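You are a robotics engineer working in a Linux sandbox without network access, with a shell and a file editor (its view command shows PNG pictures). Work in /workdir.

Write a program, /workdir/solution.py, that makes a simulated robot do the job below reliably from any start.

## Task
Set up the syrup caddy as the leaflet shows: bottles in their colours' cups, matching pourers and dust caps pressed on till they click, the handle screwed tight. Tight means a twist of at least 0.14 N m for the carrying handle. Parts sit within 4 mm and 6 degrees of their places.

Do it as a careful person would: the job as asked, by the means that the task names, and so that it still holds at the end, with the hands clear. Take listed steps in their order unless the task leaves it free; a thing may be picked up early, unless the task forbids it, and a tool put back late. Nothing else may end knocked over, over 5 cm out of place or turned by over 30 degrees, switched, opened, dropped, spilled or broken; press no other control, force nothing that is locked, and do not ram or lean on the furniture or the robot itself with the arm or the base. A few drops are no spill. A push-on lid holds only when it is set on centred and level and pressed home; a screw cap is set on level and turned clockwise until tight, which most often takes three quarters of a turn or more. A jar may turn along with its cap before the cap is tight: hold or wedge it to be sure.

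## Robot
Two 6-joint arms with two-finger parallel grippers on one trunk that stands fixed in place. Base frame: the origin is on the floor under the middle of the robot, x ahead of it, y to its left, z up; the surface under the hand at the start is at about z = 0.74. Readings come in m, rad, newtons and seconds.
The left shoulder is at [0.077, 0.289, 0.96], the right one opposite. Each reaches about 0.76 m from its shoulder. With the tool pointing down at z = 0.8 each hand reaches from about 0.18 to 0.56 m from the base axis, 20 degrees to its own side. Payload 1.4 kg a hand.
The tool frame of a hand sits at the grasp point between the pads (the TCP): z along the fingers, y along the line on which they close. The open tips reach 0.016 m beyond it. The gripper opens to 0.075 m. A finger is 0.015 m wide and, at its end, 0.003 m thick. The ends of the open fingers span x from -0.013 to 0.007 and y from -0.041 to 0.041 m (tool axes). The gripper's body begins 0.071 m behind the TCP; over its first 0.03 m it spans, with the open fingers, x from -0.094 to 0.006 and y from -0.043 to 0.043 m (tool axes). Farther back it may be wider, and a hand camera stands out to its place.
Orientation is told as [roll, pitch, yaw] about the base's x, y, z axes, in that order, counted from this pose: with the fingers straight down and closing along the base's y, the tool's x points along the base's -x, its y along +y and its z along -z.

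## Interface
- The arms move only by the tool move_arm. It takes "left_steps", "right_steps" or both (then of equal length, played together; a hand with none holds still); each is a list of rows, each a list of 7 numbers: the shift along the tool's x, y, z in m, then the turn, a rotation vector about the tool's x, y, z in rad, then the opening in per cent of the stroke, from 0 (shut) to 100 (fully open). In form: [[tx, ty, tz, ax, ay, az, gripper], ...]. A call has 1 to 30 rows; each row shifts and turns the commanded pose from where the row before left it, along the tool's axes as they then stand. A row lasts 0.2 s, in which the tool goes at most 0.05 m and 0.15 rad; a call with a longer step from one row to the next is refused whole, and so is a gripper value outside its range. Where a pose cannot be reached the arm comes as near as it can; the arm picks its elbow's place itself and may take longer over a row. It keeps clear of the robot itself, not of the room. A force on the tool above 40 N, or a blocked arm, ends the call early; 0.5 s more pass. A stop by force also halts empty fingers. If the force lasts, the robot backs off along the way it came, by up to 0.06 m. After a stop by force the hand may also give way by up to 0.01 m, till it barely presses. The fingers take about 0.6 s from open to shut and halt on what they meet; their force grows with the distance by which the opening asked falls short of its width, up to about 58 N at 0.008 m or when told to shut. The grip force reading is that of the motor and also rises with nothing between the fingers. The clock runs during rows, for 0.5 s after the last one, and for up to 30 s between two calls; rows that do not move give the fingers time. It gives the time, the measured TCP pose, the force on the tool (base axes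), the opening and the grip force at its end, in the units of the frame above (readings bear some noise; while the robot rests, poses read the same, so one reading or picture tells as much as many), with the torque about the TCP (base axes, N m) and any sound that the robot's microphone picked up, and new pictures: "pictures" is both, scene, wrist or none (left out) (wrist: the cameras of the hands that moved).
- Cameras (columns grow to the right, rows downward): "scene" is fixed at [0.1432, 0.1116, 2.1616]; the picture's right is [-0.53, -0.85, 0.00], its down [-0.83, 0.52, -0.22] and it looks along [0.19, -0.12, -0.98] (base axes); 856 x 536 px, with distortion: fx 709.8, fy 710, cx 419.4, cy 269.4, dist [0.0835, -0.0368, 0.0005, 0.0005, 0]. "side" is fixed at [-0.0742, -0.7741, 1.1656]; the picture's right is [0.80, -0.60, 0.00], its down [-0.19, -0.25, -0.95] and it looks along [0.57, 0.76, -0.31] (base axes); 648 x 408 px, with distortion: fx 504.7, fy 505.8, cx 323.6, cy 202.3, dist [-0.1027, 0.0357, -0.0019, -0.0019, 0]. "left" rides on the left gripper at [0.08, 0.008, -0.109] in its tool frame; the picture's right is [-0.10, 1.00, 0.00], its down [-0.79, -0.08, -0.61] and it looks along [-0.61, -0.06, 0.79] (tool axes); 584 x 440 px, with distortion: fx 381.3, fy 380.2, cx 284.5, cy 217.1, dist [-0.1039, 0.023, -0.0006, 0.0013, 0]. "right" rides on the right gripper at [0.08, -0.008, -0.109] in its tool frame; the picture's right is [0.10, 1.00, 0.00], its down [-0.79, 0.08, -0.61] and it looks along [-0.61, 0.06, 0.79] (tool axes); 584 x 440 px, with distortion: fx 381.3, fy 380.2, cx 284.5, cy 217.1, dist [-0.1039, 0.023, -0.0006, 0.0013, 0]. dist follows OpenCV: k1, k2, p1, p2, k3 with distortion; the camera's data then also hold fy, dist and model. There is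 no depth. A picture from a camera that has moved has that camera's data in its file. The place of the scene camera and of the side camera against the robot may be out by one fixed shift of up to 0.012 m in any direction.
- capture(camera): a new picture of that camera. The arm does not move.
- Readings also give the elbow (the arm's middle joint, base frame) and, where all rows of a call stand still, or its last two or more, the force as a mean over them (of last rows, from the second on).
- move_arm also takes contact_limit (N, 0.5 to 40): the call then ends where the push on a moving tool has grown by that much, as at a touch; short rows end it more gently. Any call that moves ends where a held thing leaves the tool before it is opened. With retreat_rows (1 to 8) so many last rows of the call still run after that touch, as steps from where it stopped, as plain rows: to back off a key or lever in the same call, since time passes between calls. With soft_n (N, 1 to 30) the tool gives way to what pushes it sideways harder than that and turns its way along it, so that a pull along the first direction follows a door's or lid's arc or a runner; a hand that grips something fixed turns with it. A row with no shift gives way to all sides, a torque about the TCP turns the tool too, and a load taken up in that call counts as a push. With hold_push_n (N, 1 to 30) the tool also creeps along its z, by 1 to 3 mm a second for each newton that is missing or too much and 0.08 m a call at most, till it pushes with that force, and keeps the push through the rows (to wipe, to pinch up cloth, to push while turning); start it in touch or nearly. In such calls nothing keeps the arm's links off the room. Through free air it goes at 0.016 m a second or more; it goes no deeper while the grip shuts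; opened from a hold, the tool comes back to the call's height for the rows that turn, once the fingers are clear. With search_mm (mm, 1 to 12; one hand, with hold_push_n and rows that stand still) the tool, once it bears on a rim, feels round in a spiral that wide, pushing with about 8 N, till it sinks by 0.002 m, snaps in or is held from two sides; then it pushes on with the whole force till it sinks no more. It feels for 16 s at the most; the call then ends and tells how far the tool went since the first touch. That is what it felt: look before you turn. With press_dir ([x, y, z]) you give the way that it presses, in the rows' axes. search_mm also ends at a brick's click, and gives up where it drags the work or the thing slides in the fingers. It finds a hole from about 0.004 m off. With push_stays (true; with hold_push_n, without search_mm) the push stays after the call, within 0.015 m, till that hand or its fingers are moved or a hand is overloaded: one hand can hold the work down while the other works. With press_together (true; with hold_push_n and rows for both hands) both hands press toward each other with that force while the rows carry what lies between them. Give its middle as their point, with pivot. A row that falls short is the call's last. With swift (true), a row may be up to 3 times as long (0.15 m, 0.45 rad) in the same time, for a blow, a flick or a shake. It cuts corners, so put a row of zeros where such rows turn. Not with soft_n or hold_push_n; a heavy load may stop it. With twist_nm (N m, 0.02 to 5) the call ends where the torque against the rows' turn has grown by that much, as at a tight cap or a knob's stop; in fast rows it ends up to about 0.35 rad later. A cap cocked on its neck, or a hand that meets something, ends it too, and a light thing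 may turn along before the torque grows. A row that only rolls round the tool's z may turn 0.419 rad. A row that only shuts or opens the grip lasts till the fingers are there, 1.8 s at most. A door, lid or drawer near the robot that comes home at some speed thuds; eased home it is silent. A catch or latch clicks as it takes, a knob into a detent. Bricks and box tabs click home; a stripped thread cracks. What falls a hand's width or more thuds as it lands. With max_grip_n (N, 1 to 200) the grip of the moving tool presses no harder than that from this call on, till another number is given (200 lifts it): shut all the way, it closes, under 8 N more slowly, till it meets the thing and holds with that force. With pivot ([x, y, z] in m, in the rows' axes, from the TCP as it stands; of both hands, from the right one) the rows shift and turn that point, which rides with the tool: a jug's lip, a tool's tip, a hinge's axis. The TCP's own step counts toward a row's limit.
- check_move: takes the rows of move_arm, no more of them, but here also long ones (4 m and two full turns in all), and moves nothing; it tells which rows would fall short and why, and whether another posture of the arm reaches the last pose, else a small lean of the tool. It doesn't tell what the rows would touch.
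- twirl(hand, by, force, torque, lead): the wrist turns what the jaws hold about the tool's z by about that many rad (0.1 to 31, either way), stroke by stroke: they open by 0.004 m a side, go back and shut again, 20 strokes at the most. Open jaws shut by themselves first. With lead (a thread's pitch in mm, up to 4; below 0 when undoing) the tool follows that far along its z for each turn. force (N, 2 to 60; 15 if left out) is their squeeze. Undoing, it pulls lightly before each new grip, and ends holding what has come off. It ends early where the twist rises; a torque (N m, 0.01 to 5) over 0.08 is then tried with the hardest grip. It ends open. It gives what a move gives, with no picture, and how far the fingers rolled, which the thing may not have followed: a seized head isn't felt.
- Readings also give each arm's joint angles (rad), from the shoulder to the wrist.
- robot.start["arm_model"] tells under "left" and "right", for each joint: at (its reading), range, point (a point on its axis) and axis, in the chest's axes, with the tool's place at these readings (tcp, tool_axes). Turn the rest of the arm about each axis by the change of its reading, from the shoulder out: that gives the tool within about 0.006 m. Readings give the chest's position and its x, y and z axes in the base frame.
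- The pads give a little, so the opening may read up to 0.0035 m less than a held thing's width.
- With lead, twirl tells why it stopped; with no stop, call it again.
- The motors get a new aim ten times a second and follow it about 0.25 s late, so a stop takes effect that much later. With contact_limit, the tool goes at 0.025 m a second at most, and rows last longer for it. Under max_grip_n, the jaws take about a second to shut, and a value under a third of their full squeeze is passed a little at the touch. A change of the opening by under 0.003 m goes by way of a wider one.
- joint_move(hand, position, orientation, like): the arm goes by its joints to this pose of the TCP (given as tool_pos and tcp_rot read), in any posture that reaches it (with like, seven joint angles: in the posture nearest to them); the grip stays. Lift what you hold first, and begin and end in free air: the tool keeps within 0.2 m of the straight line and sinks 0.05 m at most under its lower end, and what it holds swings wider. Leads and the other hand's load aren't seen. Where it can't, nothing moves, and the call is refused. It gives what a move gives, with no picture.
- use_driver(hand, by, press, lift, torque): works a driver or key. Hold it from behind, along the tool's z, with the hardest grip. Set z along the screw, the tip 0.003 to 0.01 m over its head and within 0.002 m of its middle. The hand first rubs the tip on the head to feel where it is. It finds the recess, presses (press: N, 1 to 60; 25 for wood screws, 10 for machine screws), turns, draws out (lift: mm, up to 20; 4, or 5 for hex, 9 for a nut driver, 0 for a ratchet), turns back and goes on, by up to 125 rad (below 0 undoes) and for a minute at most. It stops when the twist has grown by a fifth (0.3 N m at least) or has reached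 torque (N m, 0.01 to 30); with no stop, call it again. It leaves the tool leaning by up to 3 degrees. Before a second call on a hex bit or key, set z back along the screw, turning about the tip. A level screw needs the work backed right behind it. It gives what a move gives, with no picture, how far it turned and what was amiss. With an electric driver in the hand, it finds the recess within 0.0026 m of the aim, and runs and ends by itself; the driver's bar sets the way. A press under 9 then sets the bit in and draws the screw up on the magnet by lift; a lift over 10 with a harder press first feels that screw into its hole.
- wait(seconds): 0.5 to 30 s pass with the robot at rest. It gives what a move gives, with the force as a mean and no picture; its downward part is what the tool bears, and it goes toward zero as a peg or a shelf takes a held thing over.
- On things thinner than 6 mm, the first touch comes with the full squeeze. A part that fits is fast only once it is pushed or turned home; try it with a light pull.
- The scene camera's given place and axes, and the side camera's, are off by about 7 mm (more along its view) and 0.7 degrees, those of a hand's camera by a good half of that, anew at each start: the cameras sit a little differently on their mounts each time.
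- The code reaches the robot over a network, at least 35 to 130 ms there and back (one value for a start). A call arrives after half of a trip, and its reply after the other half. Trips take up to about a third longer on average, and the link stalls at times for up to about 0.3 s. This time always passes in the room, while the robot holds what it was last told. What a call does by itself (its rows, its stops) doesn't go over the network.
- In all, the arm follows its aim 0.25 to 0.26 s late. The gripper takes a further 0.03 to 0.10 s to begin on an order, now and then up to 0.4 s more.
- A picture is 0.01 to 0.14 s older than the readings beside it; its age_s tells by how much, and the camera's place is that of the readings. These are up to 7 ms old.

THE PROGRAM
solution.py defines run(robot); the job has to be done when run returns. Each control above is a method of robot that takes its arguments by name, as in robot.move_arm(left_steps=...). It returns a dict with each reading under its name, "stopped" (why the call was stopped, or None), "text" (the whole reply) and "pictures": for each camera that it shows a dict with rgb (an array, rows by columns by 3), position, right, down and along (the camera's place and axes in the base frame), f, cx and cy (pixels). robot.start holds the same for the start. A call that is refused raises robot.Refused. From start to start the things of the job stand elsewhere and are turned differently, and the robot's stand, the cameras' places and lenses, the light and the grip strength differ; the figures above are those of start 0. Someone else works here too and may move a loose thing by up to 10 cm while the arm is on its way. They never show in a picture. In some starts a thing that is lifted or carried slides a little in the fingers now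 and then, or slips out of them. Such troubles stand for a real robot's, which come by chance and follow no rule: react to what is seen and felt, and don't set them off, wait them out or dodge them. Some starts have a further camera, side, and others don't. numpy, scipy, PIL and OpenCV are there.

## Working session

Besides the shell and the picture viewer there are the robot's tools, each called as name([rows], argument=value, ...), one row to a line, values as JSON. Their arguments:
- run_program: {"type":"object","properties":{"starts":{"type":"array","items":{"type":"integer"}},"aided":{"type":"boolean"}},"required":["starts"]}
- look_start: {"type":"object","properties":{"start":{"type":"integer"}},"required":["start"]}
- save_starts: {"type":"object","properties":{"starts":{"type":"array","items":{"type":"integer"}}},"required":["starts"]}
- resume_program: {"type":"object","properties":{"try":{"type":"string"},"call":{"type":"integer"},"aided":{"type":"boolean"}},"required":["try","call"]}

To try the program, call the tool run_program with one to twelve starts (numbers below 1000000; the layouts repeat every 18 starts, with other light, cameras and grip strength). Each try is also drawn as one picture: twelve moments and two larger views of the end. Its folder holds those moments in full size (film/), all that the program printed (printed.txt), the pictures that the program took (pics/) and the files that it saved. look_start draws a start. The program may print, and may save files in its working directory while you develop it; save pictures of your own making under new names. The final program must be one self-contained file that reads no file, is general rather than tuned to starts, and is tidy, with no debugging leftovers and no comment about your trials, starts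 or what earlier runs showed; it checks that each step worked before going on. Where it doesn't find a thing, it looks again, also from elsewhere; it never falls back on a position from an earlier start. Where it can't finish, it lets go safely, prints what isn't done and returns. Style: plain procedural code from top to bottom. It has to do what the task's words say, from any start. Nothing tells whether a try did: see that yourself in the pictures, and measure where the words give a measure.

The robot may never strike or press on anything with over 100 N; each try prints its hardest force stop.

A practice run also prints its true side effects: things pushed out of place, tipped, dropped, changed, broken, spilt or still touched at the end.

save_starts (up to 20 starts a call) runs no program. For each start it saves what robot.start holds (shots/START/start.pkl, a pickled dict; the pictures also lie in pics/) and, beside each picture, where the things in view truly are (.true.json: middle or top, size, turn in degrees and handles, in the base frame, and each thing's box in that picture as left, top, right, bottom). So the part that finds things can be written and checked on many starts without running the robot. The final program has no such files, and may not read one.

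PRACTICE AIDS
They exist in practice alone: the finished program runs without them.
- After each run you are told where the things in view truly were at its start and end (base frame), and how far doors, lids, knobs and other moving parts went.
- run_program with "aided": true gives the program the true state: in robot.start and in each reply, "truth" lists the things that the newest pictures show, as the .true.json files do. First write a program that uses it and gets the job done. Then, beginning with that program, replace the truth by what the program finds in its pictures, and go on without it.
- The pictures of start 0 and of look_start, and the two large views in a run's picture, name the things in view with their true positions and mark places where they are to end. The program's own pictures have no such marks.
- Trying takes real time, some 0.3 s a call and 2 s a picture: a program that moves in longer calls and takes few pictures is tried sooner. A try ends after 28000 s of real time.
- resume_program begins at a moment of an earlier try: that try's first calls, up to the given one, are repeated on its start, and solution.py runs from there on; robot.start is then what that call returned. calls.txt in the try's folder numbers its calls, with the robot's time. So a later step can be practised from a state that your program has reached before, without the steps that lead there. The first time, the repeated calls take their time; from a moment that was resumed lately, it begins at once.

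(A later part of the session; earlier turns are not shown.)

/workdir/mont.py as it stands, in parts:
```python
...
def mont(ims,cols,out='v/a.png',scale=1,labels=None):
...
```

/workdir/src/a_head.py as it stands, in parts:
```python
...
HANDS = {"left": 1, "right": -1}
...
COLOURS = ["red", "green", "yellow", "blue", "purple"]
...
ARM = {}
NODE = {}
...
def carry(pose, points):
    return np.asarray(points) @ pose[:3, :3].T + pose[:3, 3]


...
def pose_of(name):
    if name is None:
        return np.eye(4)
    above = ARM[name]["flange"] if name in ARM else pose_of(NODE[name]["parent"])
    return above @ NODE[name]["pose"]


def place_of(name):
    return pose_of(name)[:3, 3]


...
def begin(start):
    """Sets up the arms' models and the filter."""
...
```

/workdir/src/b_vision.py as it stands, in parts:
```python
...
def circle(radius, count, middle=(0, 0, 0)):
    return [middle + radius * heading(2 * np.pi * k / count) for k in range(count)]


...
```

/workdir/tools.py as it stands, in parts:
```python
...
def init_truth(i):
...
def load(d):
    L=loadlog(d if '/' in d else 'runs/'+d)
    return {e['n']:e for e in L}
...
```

```bash
cd /workdir && cat exp3.py exp4.py exp5.py exp6.py; cat tools.py ov.py
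```

```text
def experiment(robot):
    begin(robot.start)
    for hand in HANDS:
        note(match_fingertips(make_view(hand, robot.start["pictures"][hand]), hand))
        park(robot, hand)
    survey(robot)
    vs_truth("caddy")
    for hand in HANDS:
        c = place_of("caddy")
        for swing, lean, back, up in ((15, 15, .13, .17), (-20, 25, .12, .15)):
            yaw = bearing_of(hand, c) + swing * DEG * HANDS[hand]
            travel(robot, hand, drawn_in(hand, tool_pose(c - back * heading(yaw) + up * UP, yaw, lean * DEG)))
            look(robot, hand); vs_truth("caddy")
        if hand == "left": park(robot, hand)
    slide_caddy(robot, np.array([.41, 0, TABLE]))
    park(robot, "right")
    for c in sorted(COLOURS, key=lambda c: np.linalg.norm(place_of(c + " bottle") - ARM["left"]["points"][0])):
        checkpoint(c + " bottle")
        fit(robot, "left", c + " bottle", c + " cup", 4)
    park(robot, "left")
    order = sorted(COLOURS, key=lambda c: -np.linalg.norm(place_of(c + " bottle") - ARM["right"]["points"][0]))
    for c in order[:2]:
        checkpoint(c + " pourer")
        fit(robot, "right", c + " pourer", c + " bottle", 28)
    for c in order[:2]:
        checkpoint(c + " cap")
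        fit(robot, "right", c + " cap", c + " pourer", 22)
def experiment(robot):
    restore("/workdir/runs/006_start0/cp_189.bin"); take_readings(robot.start)
    c = place_of("caddy"); yaw = -55 * DEG
    ARM["left"]["grip"] = STROKE
    travel(robot, "left", tool_pose(c - .19 * heading(yaw) + .15 * UP, yaw, 30 * DEG))
    look(robot, "left")
    order = sorted(COLOURS, key=lambda c: -np.linalg.norm(place_of(c + " bottle") - ARM["right"]["points"][0]))
    for c in order:
        checkpoint(c + " pourer")
        fit(robot, "right", c + " pourer", c + " bottle", 14)
    for c in order:
        checkpoint(c + " cap")
        fit(robot, "right", c + " cap", c + " pourer", 12)
    checkpoint("handle")
    lean, yaws, score = choose_lean("right", "handle", [(pose_of("handle"), 100 * MM)], lineage("handle"))
    seize(robot, "right", "handle", yaws[0], lean)
    attach("handle", "right")
    for k in range(4):
        move(robot, "right", [raised(pose_of("right"), 24 * MM)], 8 * MM); note(ARM["right"]["force"]); take_view(robot, "side")
    travel(robot, "right", tool_pose([.34, -.17, 1.03], 30 * DEG, lean))
    take_view(robot, "right")
    travel(robot, "left", tool_pose([.26, -.02, .88], -65 * DEG, 35 * DEG))
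    take_view(robot, "left")
def experiment(robot):
    restore("/workdir/runs/007_start0/cp_597.bin"); take_readings(robot.start)
    H = "handle"; hand = "right"; arm = ARM[hand]
    c = place_of("caddy")
    gaps = [np.arctan2(*(place_of(k + " cup") - c)[1::-1]) for k in COLOURS]
    yaw = min(gaps, key=lambda a: abs(a + 50 * DEG))
    travel(robot, "left", tool_pose(c - .17 * heading(yaw) + .10 * UP, yaw, 25 * DEG))
    empty = take_view(robot, "left"); match(empty)
    seat = lambda: pose_of("caddy") @ frame(24.1 * MM * UP)
    lean, yaws, score = choose_lean(hand, H, [(pose_of(H), 100 * MM), (seat(), 100 * MM)], lineage(H))
    seize(robot, hand, H, yaws[0], lean)
    attach(H, hand)
    start = pose_of(hand)
    for k in range(1, 6):
        shift(robot, hand, gap(pose_of(hand), raised(start, 19 * k * MM)))
        note("lift", (gap(start, pose_of(hand)) * 1e3).round(1), arm["force"], arm["opening"])
    loosen(H, spread_of(1, .7, 4), pose_of(H) @ frame(.19 * UP)); centre_in_fingers(hand, H)
    v = take_view(robot, hand); match_rod(v); match(v)
    travel(robot, hand, holding_pose(hand, H, raised(seat(), 40 * MM), yaws[1]))
    b = bearing_of(hand, c)
    for up, now in ((40, b), (24, b), (24, b + 62 * DEG), (15, b + 62 * DEG)):
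        shift(robot, hand, gap(pose_of(hand), holding_pose(hand, H, raised(seat(), up * MM), now)))
        for cam in ("right", "left"):
            v = take_view(robot, cam)
            match(v); match_rod(v, empty if cam == "left" else None); note(cam, (carry(inverse(seat()), place_of(H)) * 1e3).round(1), tilt(pose_of(H)) / DEG)
    checkpoint("above nut")
    settle(robot, hand, holding_pose(hand, H, raised(seat(), 13.5 * MM), now), NODE[H]["pose"][:3, 3], 0.7 * MM)
    lower(robot, hand, H, seat(), now, 4)
    v = take_view(robot, "left"); match(v); match_rod(v, empty); note((carry(inverse(seat()), place_of(H)) * 1e3).round(1))
    checkpoint("in nut")
def experiment(robot):
    restore("/workdir/runs/009_start0/cp_641.bin"); take_readings(robot.start)
    H = "handle"; hand = "right"; arm = ARM[hand]
    c = place_of("caddy")
    move(robot, "left", [tool_pose([.3, .22, .9], -60 * DEG, 25 * DEG)], 30 * MM)
    seat = lambda: pose_of("caddy") @ frame(24.1 * MM * UP)
    b = bearing_of(hand, c); now = b + 62 * DEG; total = 0; lean = 35 * DEG
    for stroke in range(20):
        while now > b - 44 * DEG:
            now -= 16 * DEG; total += 16
            p = carry(pose_of(hand), PAD)
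            goal = tool_pose(np.r_[c[:2], p[2] - .3 * MM], now, lean) @ frame(-PAD)
            if stroke == 0: goal = holding_pose(hand, H, raised(seat(), carry(inverse(seat()), place_of(H))[2] - .3 * MM), now)
            move(robot, hand, [goal], 30 * MM)
            note("turn", total, (carry(inverse(seat()), carry(pose_of(H), .19 * UP)) * 1e3 - [0, 0, 190]).round(1), "tilt %.1f" % (tilt(pose_of(H)) / DEG), arm["force"], arm["torque"], "lag %.0f" % (gap(arm["read"], arm["aim"])[5] * 1e3), arm["opening"])
            if arm["torque"][2] > 0.4: break
        tight = arm["torque"][2] > 0.4
        if tight: checkpoint("tight held"); break
        command(robot, hand, [arm["read"]])
        attach(H, "caddy"); set_grip(robot, hand, 50 * MM)
        add_node(H, "caddy", frame(NODE[H]["pose"][2, 3] * UP), spread_of(.1, 1.5, 1))
        now = b + 48 * DEG; lean = 25 * DEG
        move(robot, hand, [grip_pose(H, pose_of(H), a, lean) for a in (b - 40 * DEG, b, now)], 35 * MM)
        look(robot, "right")
        note("STROKE", stroke, (carry(inverse(seat()), place_of(H)) * 1e3).round(1), round(tilt(pose_of(H)) / DEG, 1))
        settle(robot, hand, grip_pose(H, pose_of(H), now, lean), PAD, 1 * MM)
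        set_grip(robot, hand, 0); attach(H, hand)
import pickle,time,sys,glob,copy,os
exec(''.join(open(f).read() for f in sorted(glob.glob('/workdir/src/[a-y]_*.py'))))
from kin import truth
from vis import loadlog
from mont import mont
np.set_printoptions(suppress=True,linewidth=220)
def tname(n): return {'caddy':'syrup caddy base'}.get(n,n.replace('bottle','syrup bottle').replace('cap','dust cap'))
def overlay(v,k=2,flip=True,mask=True):
    im=cv2.resize(np.clip(v['rgb'][...,::-1],0,255).astype(np.uint8),None,fx=k,fy=k,interpolation=cv2.INTER_CUBIC)
    e=outlines(v)
    if len(e['owner']):
      m,f=find_edges(v,e,2.5)
      for u,ok in zip(e['pixel'],f&(abs(m)<1.5)): cv2.circle(im,(int((u[0]+.5)*k*16-8),int((u[1]+.5)*k*16-8)),14,(255,255,0) if ok else (255,0,255),-1,cv2.LINE_AA,4)
    if mask:
      c,_=cv2.findContours(cv2.resize(open_sight(v),None,fx=k,fy=k,interpolation=0).astype(np.uint8),cv2.RETR_LIST,cv2.CHAIN_APPROX_NONE);cv2.drawContours(im,c,-1,(0,140,255),1)
    return im[::-1,::-1].copy() if flip and v['camera']!='scene camera' else im
def side_view(v,name,r,h0,h1,k=6,prof=True):
    T=pose_of(name);d=T[:3,3]-place_of(v['camera']);s=unit(np.cross(d,T[:3,2]))
    x,h=np.meshgrid(np.arange(-r,r,1/k),np.arange(h1,h0,-1/k));im=np.clip(cv2.remap(v['rgb'],*project(v,T[:3,3]+x[...,None]*MM*s+h[...,None]*MM*T[:3,2]).astype(np.float32).transpose(2,0,1),cv2.INTER_CUBIC)[...,::-1],0,255).astype(np.uint8).copy()
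    for hh in range(int(np.ceil(h0/10)*10),h1,10): cv2.line(im,(0,int((h1-hh)*k)),(12,int((h1-hh)*k)),(0,0,255));cv2.putText(im,str(hh),(13,int((h1-hh)*k)+4),0,.4,(0,0,255))
    if prof:
      for p in SHAPES[NODE[name]['kind']]:
        cv2.polylines(im,[np.array([[(r+a)*k,(h1-b)*k] for a,b,_ in p]).astype(np.int32)],False,(255,0,255))
    return im
def init_truth(i):
    T=truth(i);b=T['syrup caddy base']
    add_node('caddy',None,frame(b['centre'][:2]+[TABLE],turn(UP*(b['yaw']-90)*DEG)),spread_of(.3,0,0,.3),'caddy')
    for cup,c in zip(circle(CUP_CIRCLE,5),COLOURS): add_node(c+' cup','caddy',frame(cup+22*MM*UP),spread_of(),'cup',c)
    for c in COLOURS:
        if c+' syrup bottle' in T: add_node(c+' bottle',None,frame(T[c+' syrup bottle']['centre'][:2]+[TABLE]),spread_of(.3),'bottle',c)
    o={'pourer':'yellow blue red purple green'.split(),'cap':'blue green purple yellow red'.split()}
    P=np.array([T[f'{c} pourer']['centre'] for c in o['pourer']]);d=P[4]-P[0];R=turn(UP*np.arctan2(d[1],d[0]));p=P.mean(0)-R@rack_slot('pourer',2);p[2]=TABLE
    add_node('rack',None,frame(p,R),spread_of(.2,0,0,.15),'rack')
    for k in o:
        for j,c in enumerate(o[k]): add_node(f'{c} {k}','rack',frame(rack_slot(k,j)),spread_of(.1),k,c)
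    add_node("sleeve", "rack", frame(rack_slot("sleeve", 5.08)), spread_of(1), "sleeve");add_node("handle", "sleeve", np.eye(4), spread_of(0.5, 0.5, 1), "handle")
def shape_index():
    ix={};n=0
    for k,ps in SHAPES.items():
        for j,p in enumerate(ps): ix[k,j]=n;n+=2*len(p)
    return ix,n+1
def shape_rows(v,sup,reach=3,campri=(1e-3,4e-3)):
    ix,N=shape_index();e=outlines(v)
    if not len(e['owner']): return np.zeros((N,N)),np.zeros(N)
    m,f=find_edges(v,e,reach);names=[n for n in set(e['owner']) if sup.get(n,0)>.3 or n in('handle','sleeve')]
    A=np.zeros((len(m),N+6+2*len(names)));w=f/(1+(m/.7)**2)*np.isin(e['owner'],names)
    A[:,N:N+6]=e['rate']@adjoint(pose_of(v['camera']))*np.repeat(campri,3)
    for q,n in enumerate(names):
        I=np.flatnonzero(e['owner']==n);T=pose_of(n);X=carry(inverse(T),e['point'][I]);g=e['rate'][I,:3]@T[:3,:3];k=NODE[n]['kind']
        rh=np.c_[np.hypot(X[:,0],X[:,1]),X[:,2]]/MM;gr=np.c_[(g[:,:2]*unit(X[:,:2])).sum(1),g[:,2]]*MM;got=np.zeros(len(I),bool)
        if k=='cup': A[I,N-1]=g[:,:2]@unit(NODE[n]['pose'][:2,3])*MM
        elif k!='caddy': A[I,N+6+2*q:N+8+2*q]=g[:,:2]*.2*MM
        for j,p in enumerate(SHAPES[k]):
            C=np.array([a[:2] for a in p],float)
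            for s in range(len(C)-1):
                d=C[s+1]-C[s];t=np.clip((rh-C[s])@d/(d@d),0,1);on=(np.linalg.norm(C[s]+t[:,None]*d-rh,axis=1)<1e-3)&~got;got|=on;o=ix[k,j]+2*s
                A[I[on],o:o+2]=gr[on]*(1-t[on,None]);A[I[on],o+2:o+4]=gr[on]*t[on,None]
    H=A.T@(A*w[:,None]);b=A.T@(w*m);K=np.linalg.inv(H[N:,N:]+np.eye(len(H)-N))
    return H[:N,:N]-H[:N,N:]@K@H[N:,:N],b[:N]-H[:N,N:]@K@b[N:]
def shape_update(H,b,sig=.3,skip=()):
    global CUP_CIRCLE
    ix,N=shape_index();P=np.ones(N)/sig**2;P[-1]=1e8;d=np.linalg.solve(H+np.diag(P),b)
    for (k,j),o in ix.items():
        if k not in skip: SHAPES[k][j]=[(round(float(r+d[o+2*i]*(r>0)),2),round(float(h+d[o+2*i+1]),2),p) for i,(r,h,p) in enumerate(SHAPES[k][j])]
    P[-1]=1;print('cup circle',np.linalg.solve(H+np.diag(P),b)[-1])
def show_shapes():
    for k,ps in SHAPES.items():
        for p in ps: print(k,[a[:2] for a in p])
def colour_stats(v,sup,CS):
    e=outlines(v)
    if not len(e['owner']): return
    hsv=sample(v['hsv'],(e['pixel']-3*e['normal'])[None])[0]
    for n in set(e['owner']):
        I=(e['owner']==n)&e['coloured']
        if sup.get(n,0)>.3 and I.any(): CS.setdefault((str(e['paint'][I][0]),NODE[n]['kind']),[]).append(hsv[I])
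def show_colours(CS):
    for k in sorted(CS):
        a=np.vstack(CS[k]);a[:,0]=(a[:,0]+40)%360-40;print(k,len(a),'h',np.percentile(a[:,0],[3,15,50,85,97]).round(0),'s',np.percentile(a[:,1],[3,15,50,85,97]).round(2),'v',np.percentile(a[:,2],[3,50,97]).round())
import zlib
def load(d):
    L=loadlog(d if '/' in d else 'runs/'+d)
    return {e['n']:e for e in L}
def set_state(b):
    for t,s in zip((ARM,NODE,FILTER),pickle.loads(zlib.decompress(b))): t.clear();t.update(s)
def view_at(e,state=True):
    if state: set_state(e['state'])
    if 'left_tool_pos' in e['out']: take_readings(e['out'])
    c,p=next(iter(e['out']['pictures'].items()));return make_view(c,{**p,'rgb':cv2.imdecode(p['rgb'],1)})
def note(*a): print(*a)
def vs_truth(*a): pass
def checkpoint(*a): pass
def sups(sup): return " ".join(f"{n[0] if ' ' in n else ''}{n.split()[-1][:3].capitalize()}{min(9, int(x * 10))}" for n, x in sorted(sup.items(), key=lambda p: p[0].split()[::-1]))
# ov.py run cols scale n[:raw|:pre][@name] ...
exec(open('/workdir/tools.py').read())
L=load(sys.argv[1]);ims=[];k=float(sys.argv[3])
for a in sys.argv[4:]:
    a,_,name=a.partition('@');n,_,mode=a.partition(':');v=view_at(L[int(n)])
    if mode!='pre': print(n,sups(match(v)))
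    im=cv2.resize(np.clip(v['rgb'][...,::-1],0,255).astype(np.uint8),None,fx=k,fy=k,interpolation=cv2.INTER_CUBIC) if mode=='raw' else overlay(v,k,False)
    if name:
        name,_,h=name.replace('_',' ').partition('+');u=project(v,carry(pose_of(name),[0,0,float(h or 0)*MM]))*k
        im=cv2.getRectSubPix(im,(440,520),tuple(map(float,u.round())))
    ims.append(im[::-1,::-1] if 'scene' not in v['camera'] else im)
mont(ims,int(sys.argv[2]),labels=sys.argv[4:])
```

View /workdir/start0/pics/000_scene.png

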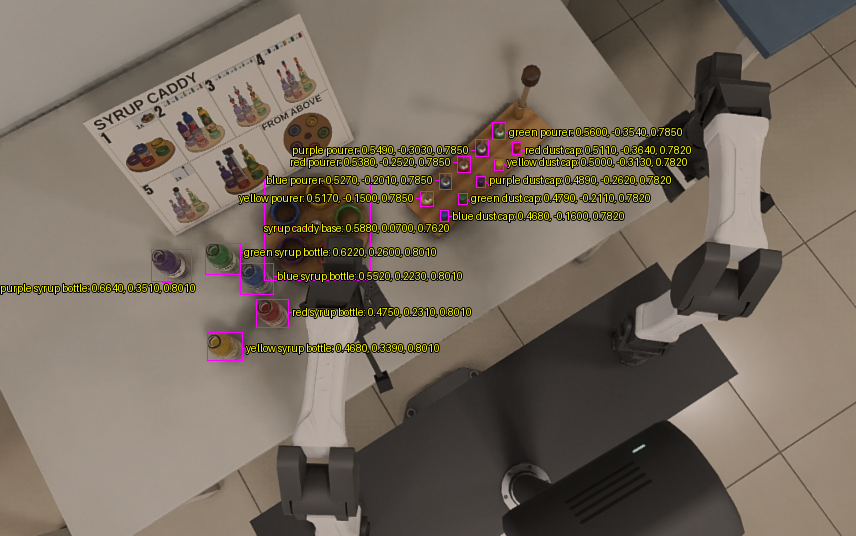

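```bash
cd /workdir && cat t_survey.py kin.py mont.py vis.py | head -120; ls runs runs/010_start0 shots shots/0 shots/0/pics; nproc; free -g; cat shots/0/pics/*scene*.true.json | head -60
```

```text
import pickle,time,sys
exec(open('src/a_head.py').read()+open('src/b_vision.py').read())
from kin import truth
from vis import draw
from mont import mont
np.set_printoptions(suppress=True,linewidth=220)
_fp=find_pattern;SC=[]
def find_pattern(*a):
    r=_fp(*a);SC.append(round(float(r[1]),2));return r
rel=[]
for i in range(18):
    s=pickle.load(open(f'shots/{i}/start.pkl','rb'));T=truth(i);t=time.time();SC.clear()
    begin(s);tips=[match_fingertips(make_view(h,s['pictures'][h]),h) for h in HANDS]
    v=make_view('scene',s['pictures']['scene'])
    if not find_caddy(v): print(i,'no caddy',SC);continue
    p=find_rack(v);ok=stock_rack(v,p) if p is not None else None
    for c in COLOURS: find_bottle(v,c)
    t1=time.time();sup=match(v);t2=time.time()
    def err(n):
        tn={'caddy':'syrup caddy base'}.get(n,n.replace('bottle','syrup bottle').replace('cap','dust cap'))
        return int(np.linalg.norm(place_of(n)[:2]-T[tn]['centre'][:2])*1e3) if n in NODE and tn in T else -1
    print(i,tips,SC,ok,err('caddy'),[[err(f'{c} {k}') for c in COLOURS] for k in('bottle','pourer','cap')],'%.1f %.1f'%(t1-t,t2-t1))
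    P=np.array([T[f'{c} pourer']['centre'][:2] for c in 'yellow blue red purple green'.split()]);C=np.array([T[f'{c} dust cap']['centre'][:2] for c in 'blue green purple yellow'.split()])
    ex=unit(P[4]-P[0]);rel.append((np.vstack([P,C])-P.mean(0))@np.array([ex,[-ex[1],ex[0]]]).T)
print((np.mean(rel,0)*1e3).round(1).T,(np.std(rel,0)*1e3).round(1).T)
import numpy as np,pickle,json,glob
from scipy.spatial.transform import Rotation as Rot
from scipy.optimize import least_squares
R0=np.diag([-1.,1,-1])
def rv(v): return Rot.from_rotvec(v).as_matrix()
def fk(m,q,full=False):
    R=np.eye(3);t=np.zeros(3);P=[];A=[]
    for i in range(7):
        a=np.array(m['axis'][i]);p=np.array(m['point'][i])
        P.append(R@p+t+[0,0,.96]);A.append(R@a)
        if i==2: continue
        Ri=rv(a/np.linalg.norm(a)*(q[i]-m['at'][i])); t=t+R@(p-Ri@p); R=R@Ri
    pos=R@np.array(m['tcp'])+t+[0,0,.96]; Rt=R@np.array(m['tool_axes']).T
    return (pos,Rt,np.array(P),np.array(A)) if full else (pos,Rt)
def ik(m,p,R,q0=None):
    q=np.array(m['at'] if q0 is None else q0,float);lo,hi=np.array(m['range']).T
    for it in range(80):
        pp,RR,P,A=fk(m,q,True)
        e=np.r_[p-pp,0.3*Rot.from_matrix(R@RR.T).as_rotvec()]
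        if np.linalg.norm(e)<1e-4: break
        J=np.vstack([np.cross(A,pp-P).T,0.3*A.T])
        d=np.linalg.solve(J.T@J+1e-4*np.eye(7),J.T@e)
        q=np.clip(q+d*min(1,0.4/abs(d).max()),lo,hi)
    return q,np.linalg.norm(e)
def ori(yaw,lean): return rv([0,0,yaw])@rv([0,-lean,0])@R0
def truth(i):
    T={}
    for f in glob.glob(f'/workdir/shots/{i}/pics/*.true.json'):
        for t in json.load(open(f))['things']: T[t['name']]=t
    return T
if __name__=='__main__':
    s=pickle.load(open('shots/0/start.pkl','rb'));M=s['arm_model']
    m=M['right']
    for z in (.78,.84,.89,.94,.98,1.05,1.18):
        out=[]
        for lean in (0,15,25,35,45,55,65,75,90):
            best=None
            for r in np.arange(.4,.85,.005):
                q,e=ik(m,np.array([.06+r,-.3,z]),ori(0,np.radians(lean)),[0,.8,0,2,1,1.57,0])
                if e<1e-3 and q[3]<2.75: best=r
            out.append('%d:%.3f'%(lean,best or 0))
        print(z,out)
    for i in range(18):
        T=truth(i);b=np.array(T['syrup caddy base']['centre'][:2])
        L=np.array([.06,.3]);Rr=np.array([.06,-.3])
        print(i,'caddy dL %.3f dR %.3f'%(np.linalg.norm(b-L),np.linalg.norm(b-Rr)),'bottles',np.round(sorted(np.linalg.norm(np.array(t['centre'][:2])-L) for n,t in T.items() if 'bottle' in n),2))
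    for r in (.5,.55,.6,.65,.7):
        print(r,ik(m,np.array([.06+r,-.3,.89]),ori(0,np.radians(45)),[0,.8,0,2,1,1.57,0]))
import sys,cv2,numpy as np,os
def mont(ims,cols,out='v/a.png',scale=1,labels=None):
    h=max(i.shape[0] for i in ims);w=max(i.shape[1] for i in ims);L=[]
    for k,i in enumerate(ims):
        c=np.zeros((h,w,3),np.uint8);c[:i.shape[0],:i.shape[1]]=i
        if scale!=1:c=cv2.resize(c,None,fx=scale,fy=scale,interpolation=cv2.INTER_CUBIC if scale>1 else cv2.INTER_AREA)
        if labels: cv2.putText(c,str(labels[k]),(4,16),0,.5,(255,0,255),1)
        L.append(c)
    while len(L)%cols:L.append(L[0]*0)
    cv2.imwrite(out,np.vstack([np.hstack(L[k:k+cols]) for k in range(0,len(L),cols)]))
if __name__=='__main__':
    fs=sys.argv[3:]
    ims=[cv2.imread(f) for f in fs]
    ims=[i[::-1,::-1] if ('left' in f or 'right' in f) else i for i,f in zip(ims,fs)]
    mont(ims,int(sys.argv[1]),scale=float(sys.argv[2]),labels=[os.path.basename(f)[:-4] for f in fs])
import numpy as np, cv2, pickle
from scipy.spatial.transform import Rotation as Rot
from scipy.ndimage import gaussian_filter1d
UP=np.array([0,0,1.])
def rv(v): return Rot.from_rotvec(v).as_matrix()
def lg(R): return Rot.from_matrix(R).as_rotvec()
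def unit(v): return v/np.linalg.norm(v,axis=-1,keepdims=True)
def loadlog(d):
    L=[];f=open(d+'/log.pkl','rb')
    while True:
        try:L.append(pickle.load(f))
        except Exception: return L
HUES={'red':358,'yellow':46,'green':124,'blue':218,'purple':275}
def prepare(pic):
    rgb=pic['rgb'].astype(np.float32)
    s=rgb[::4,::4].reshape(-1,3);m=s.max(1);ok=(m>np.percentile(m,50))&(m<250)&(s.min(1)>.65*m)
    w=np.median(s[ok]/s[ok].mean(1,keepdims=True),0) if ok.sum()>50 else np.ones(3)
    rgb=(rgb/w).astype(np.float32)
    R=np.array([pic['right'],pic['down'],pic['along']]).T;u,_,vt=np.linalg.svd(R)
    return dict(rgb=rgb,hsv=cv2.cvtColor(cv2.GaussianBlur(rgb,(0,0),.7),cv2.COLOR_RGB2HSV),R=u@vt,p=np.array(pic['position']),f=np.array([pic['f'],pic.get('fy',pic['f'])]),c=np.array([pic['cx'],pic['cy']]),dist=np.array(pic.get('dist',np.zeros(5)),float),maps={})
def cmap(v,col):
    if col not in v['maps']:
        h,s,b=cv2.split(v['hsv'])
        if col=='wood':
            d=abs((h-29+180)%360-180);m=np.clip((14-d)/5,0,1)*np.clip((s-.2)/.2,0,1)
        else:
            d=abs((h-HUES[col]+180)%360-180)
            wd={'red':22,'yellow':10,'green':55,'blue':30,'purple':35}[col];s0={'red':.3,'yellow':.45}.get(col,.15)
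            if col=='yellow': d=np.where(h>46,d/3,d)
            m=np.clip((wd-d)/(wd*.5),0,1)*np.clip((s-s0)/.2,0,1)
        v['maps'][col]=(m*np.clip((b*s-4)/8,0,1)).astype(np.float32)
    return v['maps'][col]
runs:
002_start0
003_start0
003_start12
003_start3
003_start6
004_start0
005_start0
006_start0
007_start0
008_start0
009_start0
010_start0

runs/010_start0:
calls.txt
cp_829.bin
film
film.png
log.pkl
notes.txt
pics
printed.txt
solution.py

shots:
0
1
10
11
12
13
14
15
16
17
2
3
4
5
6
7
8
9

shots/0:
pics
start.pkl

shots/0/pics:
000_left.json
000_left.png
000_left.true.json
000_right.json
000_right.png
000_right.true.json
000_scene.json
000_scene.png
000_scene.true.json
000_side.json
000_side.png
000_side.true.json
2
               total        used        free      shared  buff/cache   available
Mem:               3           0           3           0           0           3
Swap:              0           0           0
{"time_s": 0.0, "things": [{"name": "syrup caddy base", "centre": [0.588, 0.07, 0.762], "size": [0.212, 0.212, 0.044], "yaw": -91.0, "tilt": 0, "foot_top_z": [0.74, 0.784], "box": [264, 179, 370, 280]}, {"name": "red syrup bottle", "centre": [0.475, 0.231, 0.801], "size": [0.044, 0.044, 0.122], "yaw": -84.0, "tilt": 0, "foot_top_z": [0.74, 0.862], "box": [256, 299, 288, 327]}, {"name": "green syrup bottle", "centre": [0.622, 0.26, 0.801], "size": [0.044, 0.044, 0.122], "yaw": -94.0, "tilt": 0, "foot_top_z": [0.74, 0.862], "box": [205, 243, 240, 274]}, {"name": "yellow syrup bottle", "centre": [0.468, 0.339, 0.801], "size": [0.044, 0.044, 0.122], "yaw": -102.0, "tilt": 0, "foot_top_z": [0.74, 0.862], "box": [207, 332, 242, 360]}, {"name": "blue syrup bottle", "centre": [0.552, 0.223, 0.801], "size": [0.044, 0.044, 0.122], "yaw": -91.0, "tilt": 0,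 "foot_top_z": [0.74, 0.862], "box": [240, 263, 273, 294]}, {"name": "purple syrup bottle", "centre": [0.664, 0.351, 0.801], "size": [0.044, 0.044, 0.122], "yaw": -118.0, "tilt": 0, "foot_top_z": [0.74, 0.862], "box": [151, 249, 191, 281]}, {"name": "red pourer", "centre": [0.538, -0.252, 0.785], "size": [0.026, 0.026, 0.07], "yaw": -78.0, "tilt": 0, "foot_top_z": [0.75, 0.82], "box": [457, 156, 470, 172]}, {"name": "red dust cap", "centre": [0.511, -0.364, 0.782], "size": [0.016, 0.016, 0.025], "yaw": -78.0, "tilt": 0, "foot_top_z": [0.77, 0.795], "box": [512, 142, 521, 154]}, {"name": "green pourer", "centre": [0.56, -0.354, 0.785], "size": [0.026, 0.026, 0.07], "yaw": -78.0, "tilt": 0, "foot_top_z": [0.75, 0.82], "box": [492, 122, 505, 139]}, {"name": "green dust cap", "centre": [0.479, -0.211, 0.782], "size": [0.016, 0.016, 0.025], "yaw": -78.0, "tilt": 0, "foot_top_z": [0.77, 0.795], "box": [458, 193, 467, 204]}, {"name": "yellow pourer", "centre": [0.517, -0.15, 0.785], "size": [0.026, 0.026, 0.07], "yaw": -78.0, "tilt": 0, "foot_top_z": [0.75, 0.82], "box": [420, 191, 433, 206]}, {"name": "yellow dust cap", "centre": [0.5, -0.313, 0.782], "size": [0.016, 0.016, 0.025], "yaw": -78.0, "tilt": 0, "foot_top_z": [0.77, 0.795], "box": [494, 159, 503, 170]}, {"name": "blue pourer", "centre": [0.527, -0.201, 0.785], "size": [0.026, 0.026, 0.07], "yaw": -78.0, "tilt": 0, "foot_top_z": [0.75, 0.82], "box": [439, 173, 451, 189]}, {"name": "blue dust cap", "centre": [0.468, -0.16, 0.782], "size": [0.016, 0.016, 0.025], "yaw": -78.0, "tilt": 0, "foot_top_z": [0.77, 0.795], "box": [440, 210, 448, 221]}, {"name": "purple pourer", "centre": [0.549, -0.303, 0.785], "size": [0.026, 0.026, 0.07], "yaw": -78.0, "tilt": 0, "foot_top_z": [0.75, 0.82], "box": [475, 139, 488, 156]}, {"name":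 "purple dust cap", "centre": [0.489, -0.262, 0.782], "size": [0.016, 0.016, 0.025], "yaw": -78.0, "tilt": 0, "foot_top_z": [0.77, 0.795], "box": [476, 176, 485, 187]}]}
```

```bash
cd /workdir && cat > t9.py <<'EOF'
exec(open('/workdir/tools.py').read())
ims=[]
for i in range(18):
    s=pickle.load(open(f'shots/{i}/start.pkl','rb'));begin(s);init_truth(i)
    im=np.full((260,400,3),255,np.uint8);k=350
    P=lambda p:(int(200-p[1]*k),int(280-p[0]*k))
    cv2.circle(im,P(place_of('caddy')),int(.106*k),(0,80,160),1)
    cv2.circle(im,P([.41,0]),int(.106*k),(200,200,200),1)
    col=dict(red=(0,0,255),green=(0,160,0),yellow=(0,200,220),blue=(255,0,0),purple=(200,0,200))
    for c in COLOURS:
        cv2.circle(im,P(place_of(c+' cup')),int(.027*k),col[c],1)
        if c+' bottle' in NODE: cv2.circle(im,P(place_of(c+' bottle')),int(.022*k),col[c],-1)
    cv2.polylines(im,[np.array([P(carry(pose_of('rack'),[a*.1625,b*.048,0])) for a,b in((1,1),(1,-1),(-1,-1),(-1,1))])],True,(0,80,160))
    cv2.circle(im,P(place_of('handle')),4,(0,0,0),-1)
    for h in HANDS: cv2.circle(im,P(ARM[h]['points'][0]),4,(0,0,0),-1);cv2.circle(im,P(ARM[h]['points'][0]),int(.55*k),(220,220,220),1);cv2.drawMarker(im,P(place_of(h)),(0,0,0),0,8)
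    ims.append(im)
    print(i,{h:ARM[h]['points'][0].round(3) for h in HANDS},place_of('left').round(2),place_of('right').round(2),'side' in s['pictures'])
mont(ims,4,labels=list(range(18)))
EOF
python3 t9.py
```

```text
0 {'left': array([0.06 , 0.3  , 0.919]), 'right': array([ 0.06 , -0.3  ,  0.919])} [0.32 0.11 0.96] [ 0.24 -0.48  1.03] True
1 {'left': array([0.06 , 0.3  , 0.919]), 'right': array([ 0.06 , -0.3  ,  0.919])} [0.28 0.43 1.  ] [ 0.32 -0.23  1.01] True
2 {'left': array([0.06 , 0.3  , 0.919]), 'right': array([ 0.06 , -0.3  ,  0.919])} [0.27 0.05 0.99] [ 0.24 -0.49  1.02] True
3 {'left': array([0.06 , 0.3  , 0.919]), 'right': array([ 0.06 , -0.3  ,  0.919])} [0.32 0.1  0.96] [ 0.24 -0.48  1.03] True
4 {'left': array([0.06 , 0.3  , 0.919]), 'right': array([ 0.06 , -0.3  ,  0.919])} [0.27 0.04 0.96] [ 0.22 -0.5   1.02] True
5 {'left': array([0.06 , 0.3  , 0.919]), 'right': array([ 0.06 , -0.3  ,  0.919])} [0.28 0.44 0.96] [ 0.24 -0.48  0.96] True
6 {'left': array([0.06 , 0.3  , 0.919]), 'right': array([ 0.06 , -0.3  ,  0.919])} [0.27 0.03 0.96] [ 0.22 -0.5   0.96] True
7 {'left': array([0.06 , 0.3  , 0.919]), 'right': array([ 0.06 , -0.3  ,  0.919])} [0.31 0.12 0.99] [ 0.24 -0.48  1.  ] True
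8 {'left': array([0.06 , 0.3  , 0.919]), 'right': array([ 0.06 , -0.3  ,  0.919])} [0.27 0.06 0.96] [ 0.24 -0.49  0.96] True
9 {'left': array([0.06 , 0.3  , 0.919]), 'right': array([ 0.06 , -0.3  ,  0.919])} [0.28 0.44 0.99] [ 0.24 -0.49  1.03] True
10 {'left': array([0.06 , 0.3  , 0.919]), 'right': array([ 0.06 , -0.3  ,  0.919])} [0.27 0.06 0.96] [ 0.23 -0.49  0.96] True
11 {'left': array([0.06 , 0.3  , 0.919]), 'right': array([ 0.06 , -0.3  ,  0.919])} [0.3  0.39 0.96] [ 0.32 -0.28  1.03] True
12 {'left': array([0.06 , 0.3  , 0.919]), 'right': array([ 0.06 , -0.3  ,  0.919])} [0.27 0.02 0.96] [ 0.34 -0.26  0.96] True
13 {'left': array([0.06 , 0.3  , 0.919]), 'right': array([ 0.06 , -0.3  ,  0.919])} [0.28 0.44 0.96] [ 0.24 -0.48  1.01] True
14 {'left': array([0.06 , 0.3  , 0.919]), 'right': array([ 0.06 , -0.3  ,  0.919])} [0.29 0.43 0.96] [ 0.23 -0.5   1.  ] True
15 {'left': array([0.06 , 0.3  , 0.919]), 'right': array([ 0.06 , -0.3  ,  0.919])} [0.31 0.12 1.  ] [ 0.25 -0.48  0.96] True
16 {'left': array([0.06 , 0.3  , 0.919]), 'right': array([ 0.06 , -0.3  ,  0.919])} [0.27 0.01 0.96] [ 0.21 -0.51  0.96] True
17 {'left': array([0.06 , 0.3  , 0.919]), 'right': array([ 0.06 , -0.3  ,  0.919])} [0.32 0.08 0.96] [ 0.27 -0.58  0.96] True
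```

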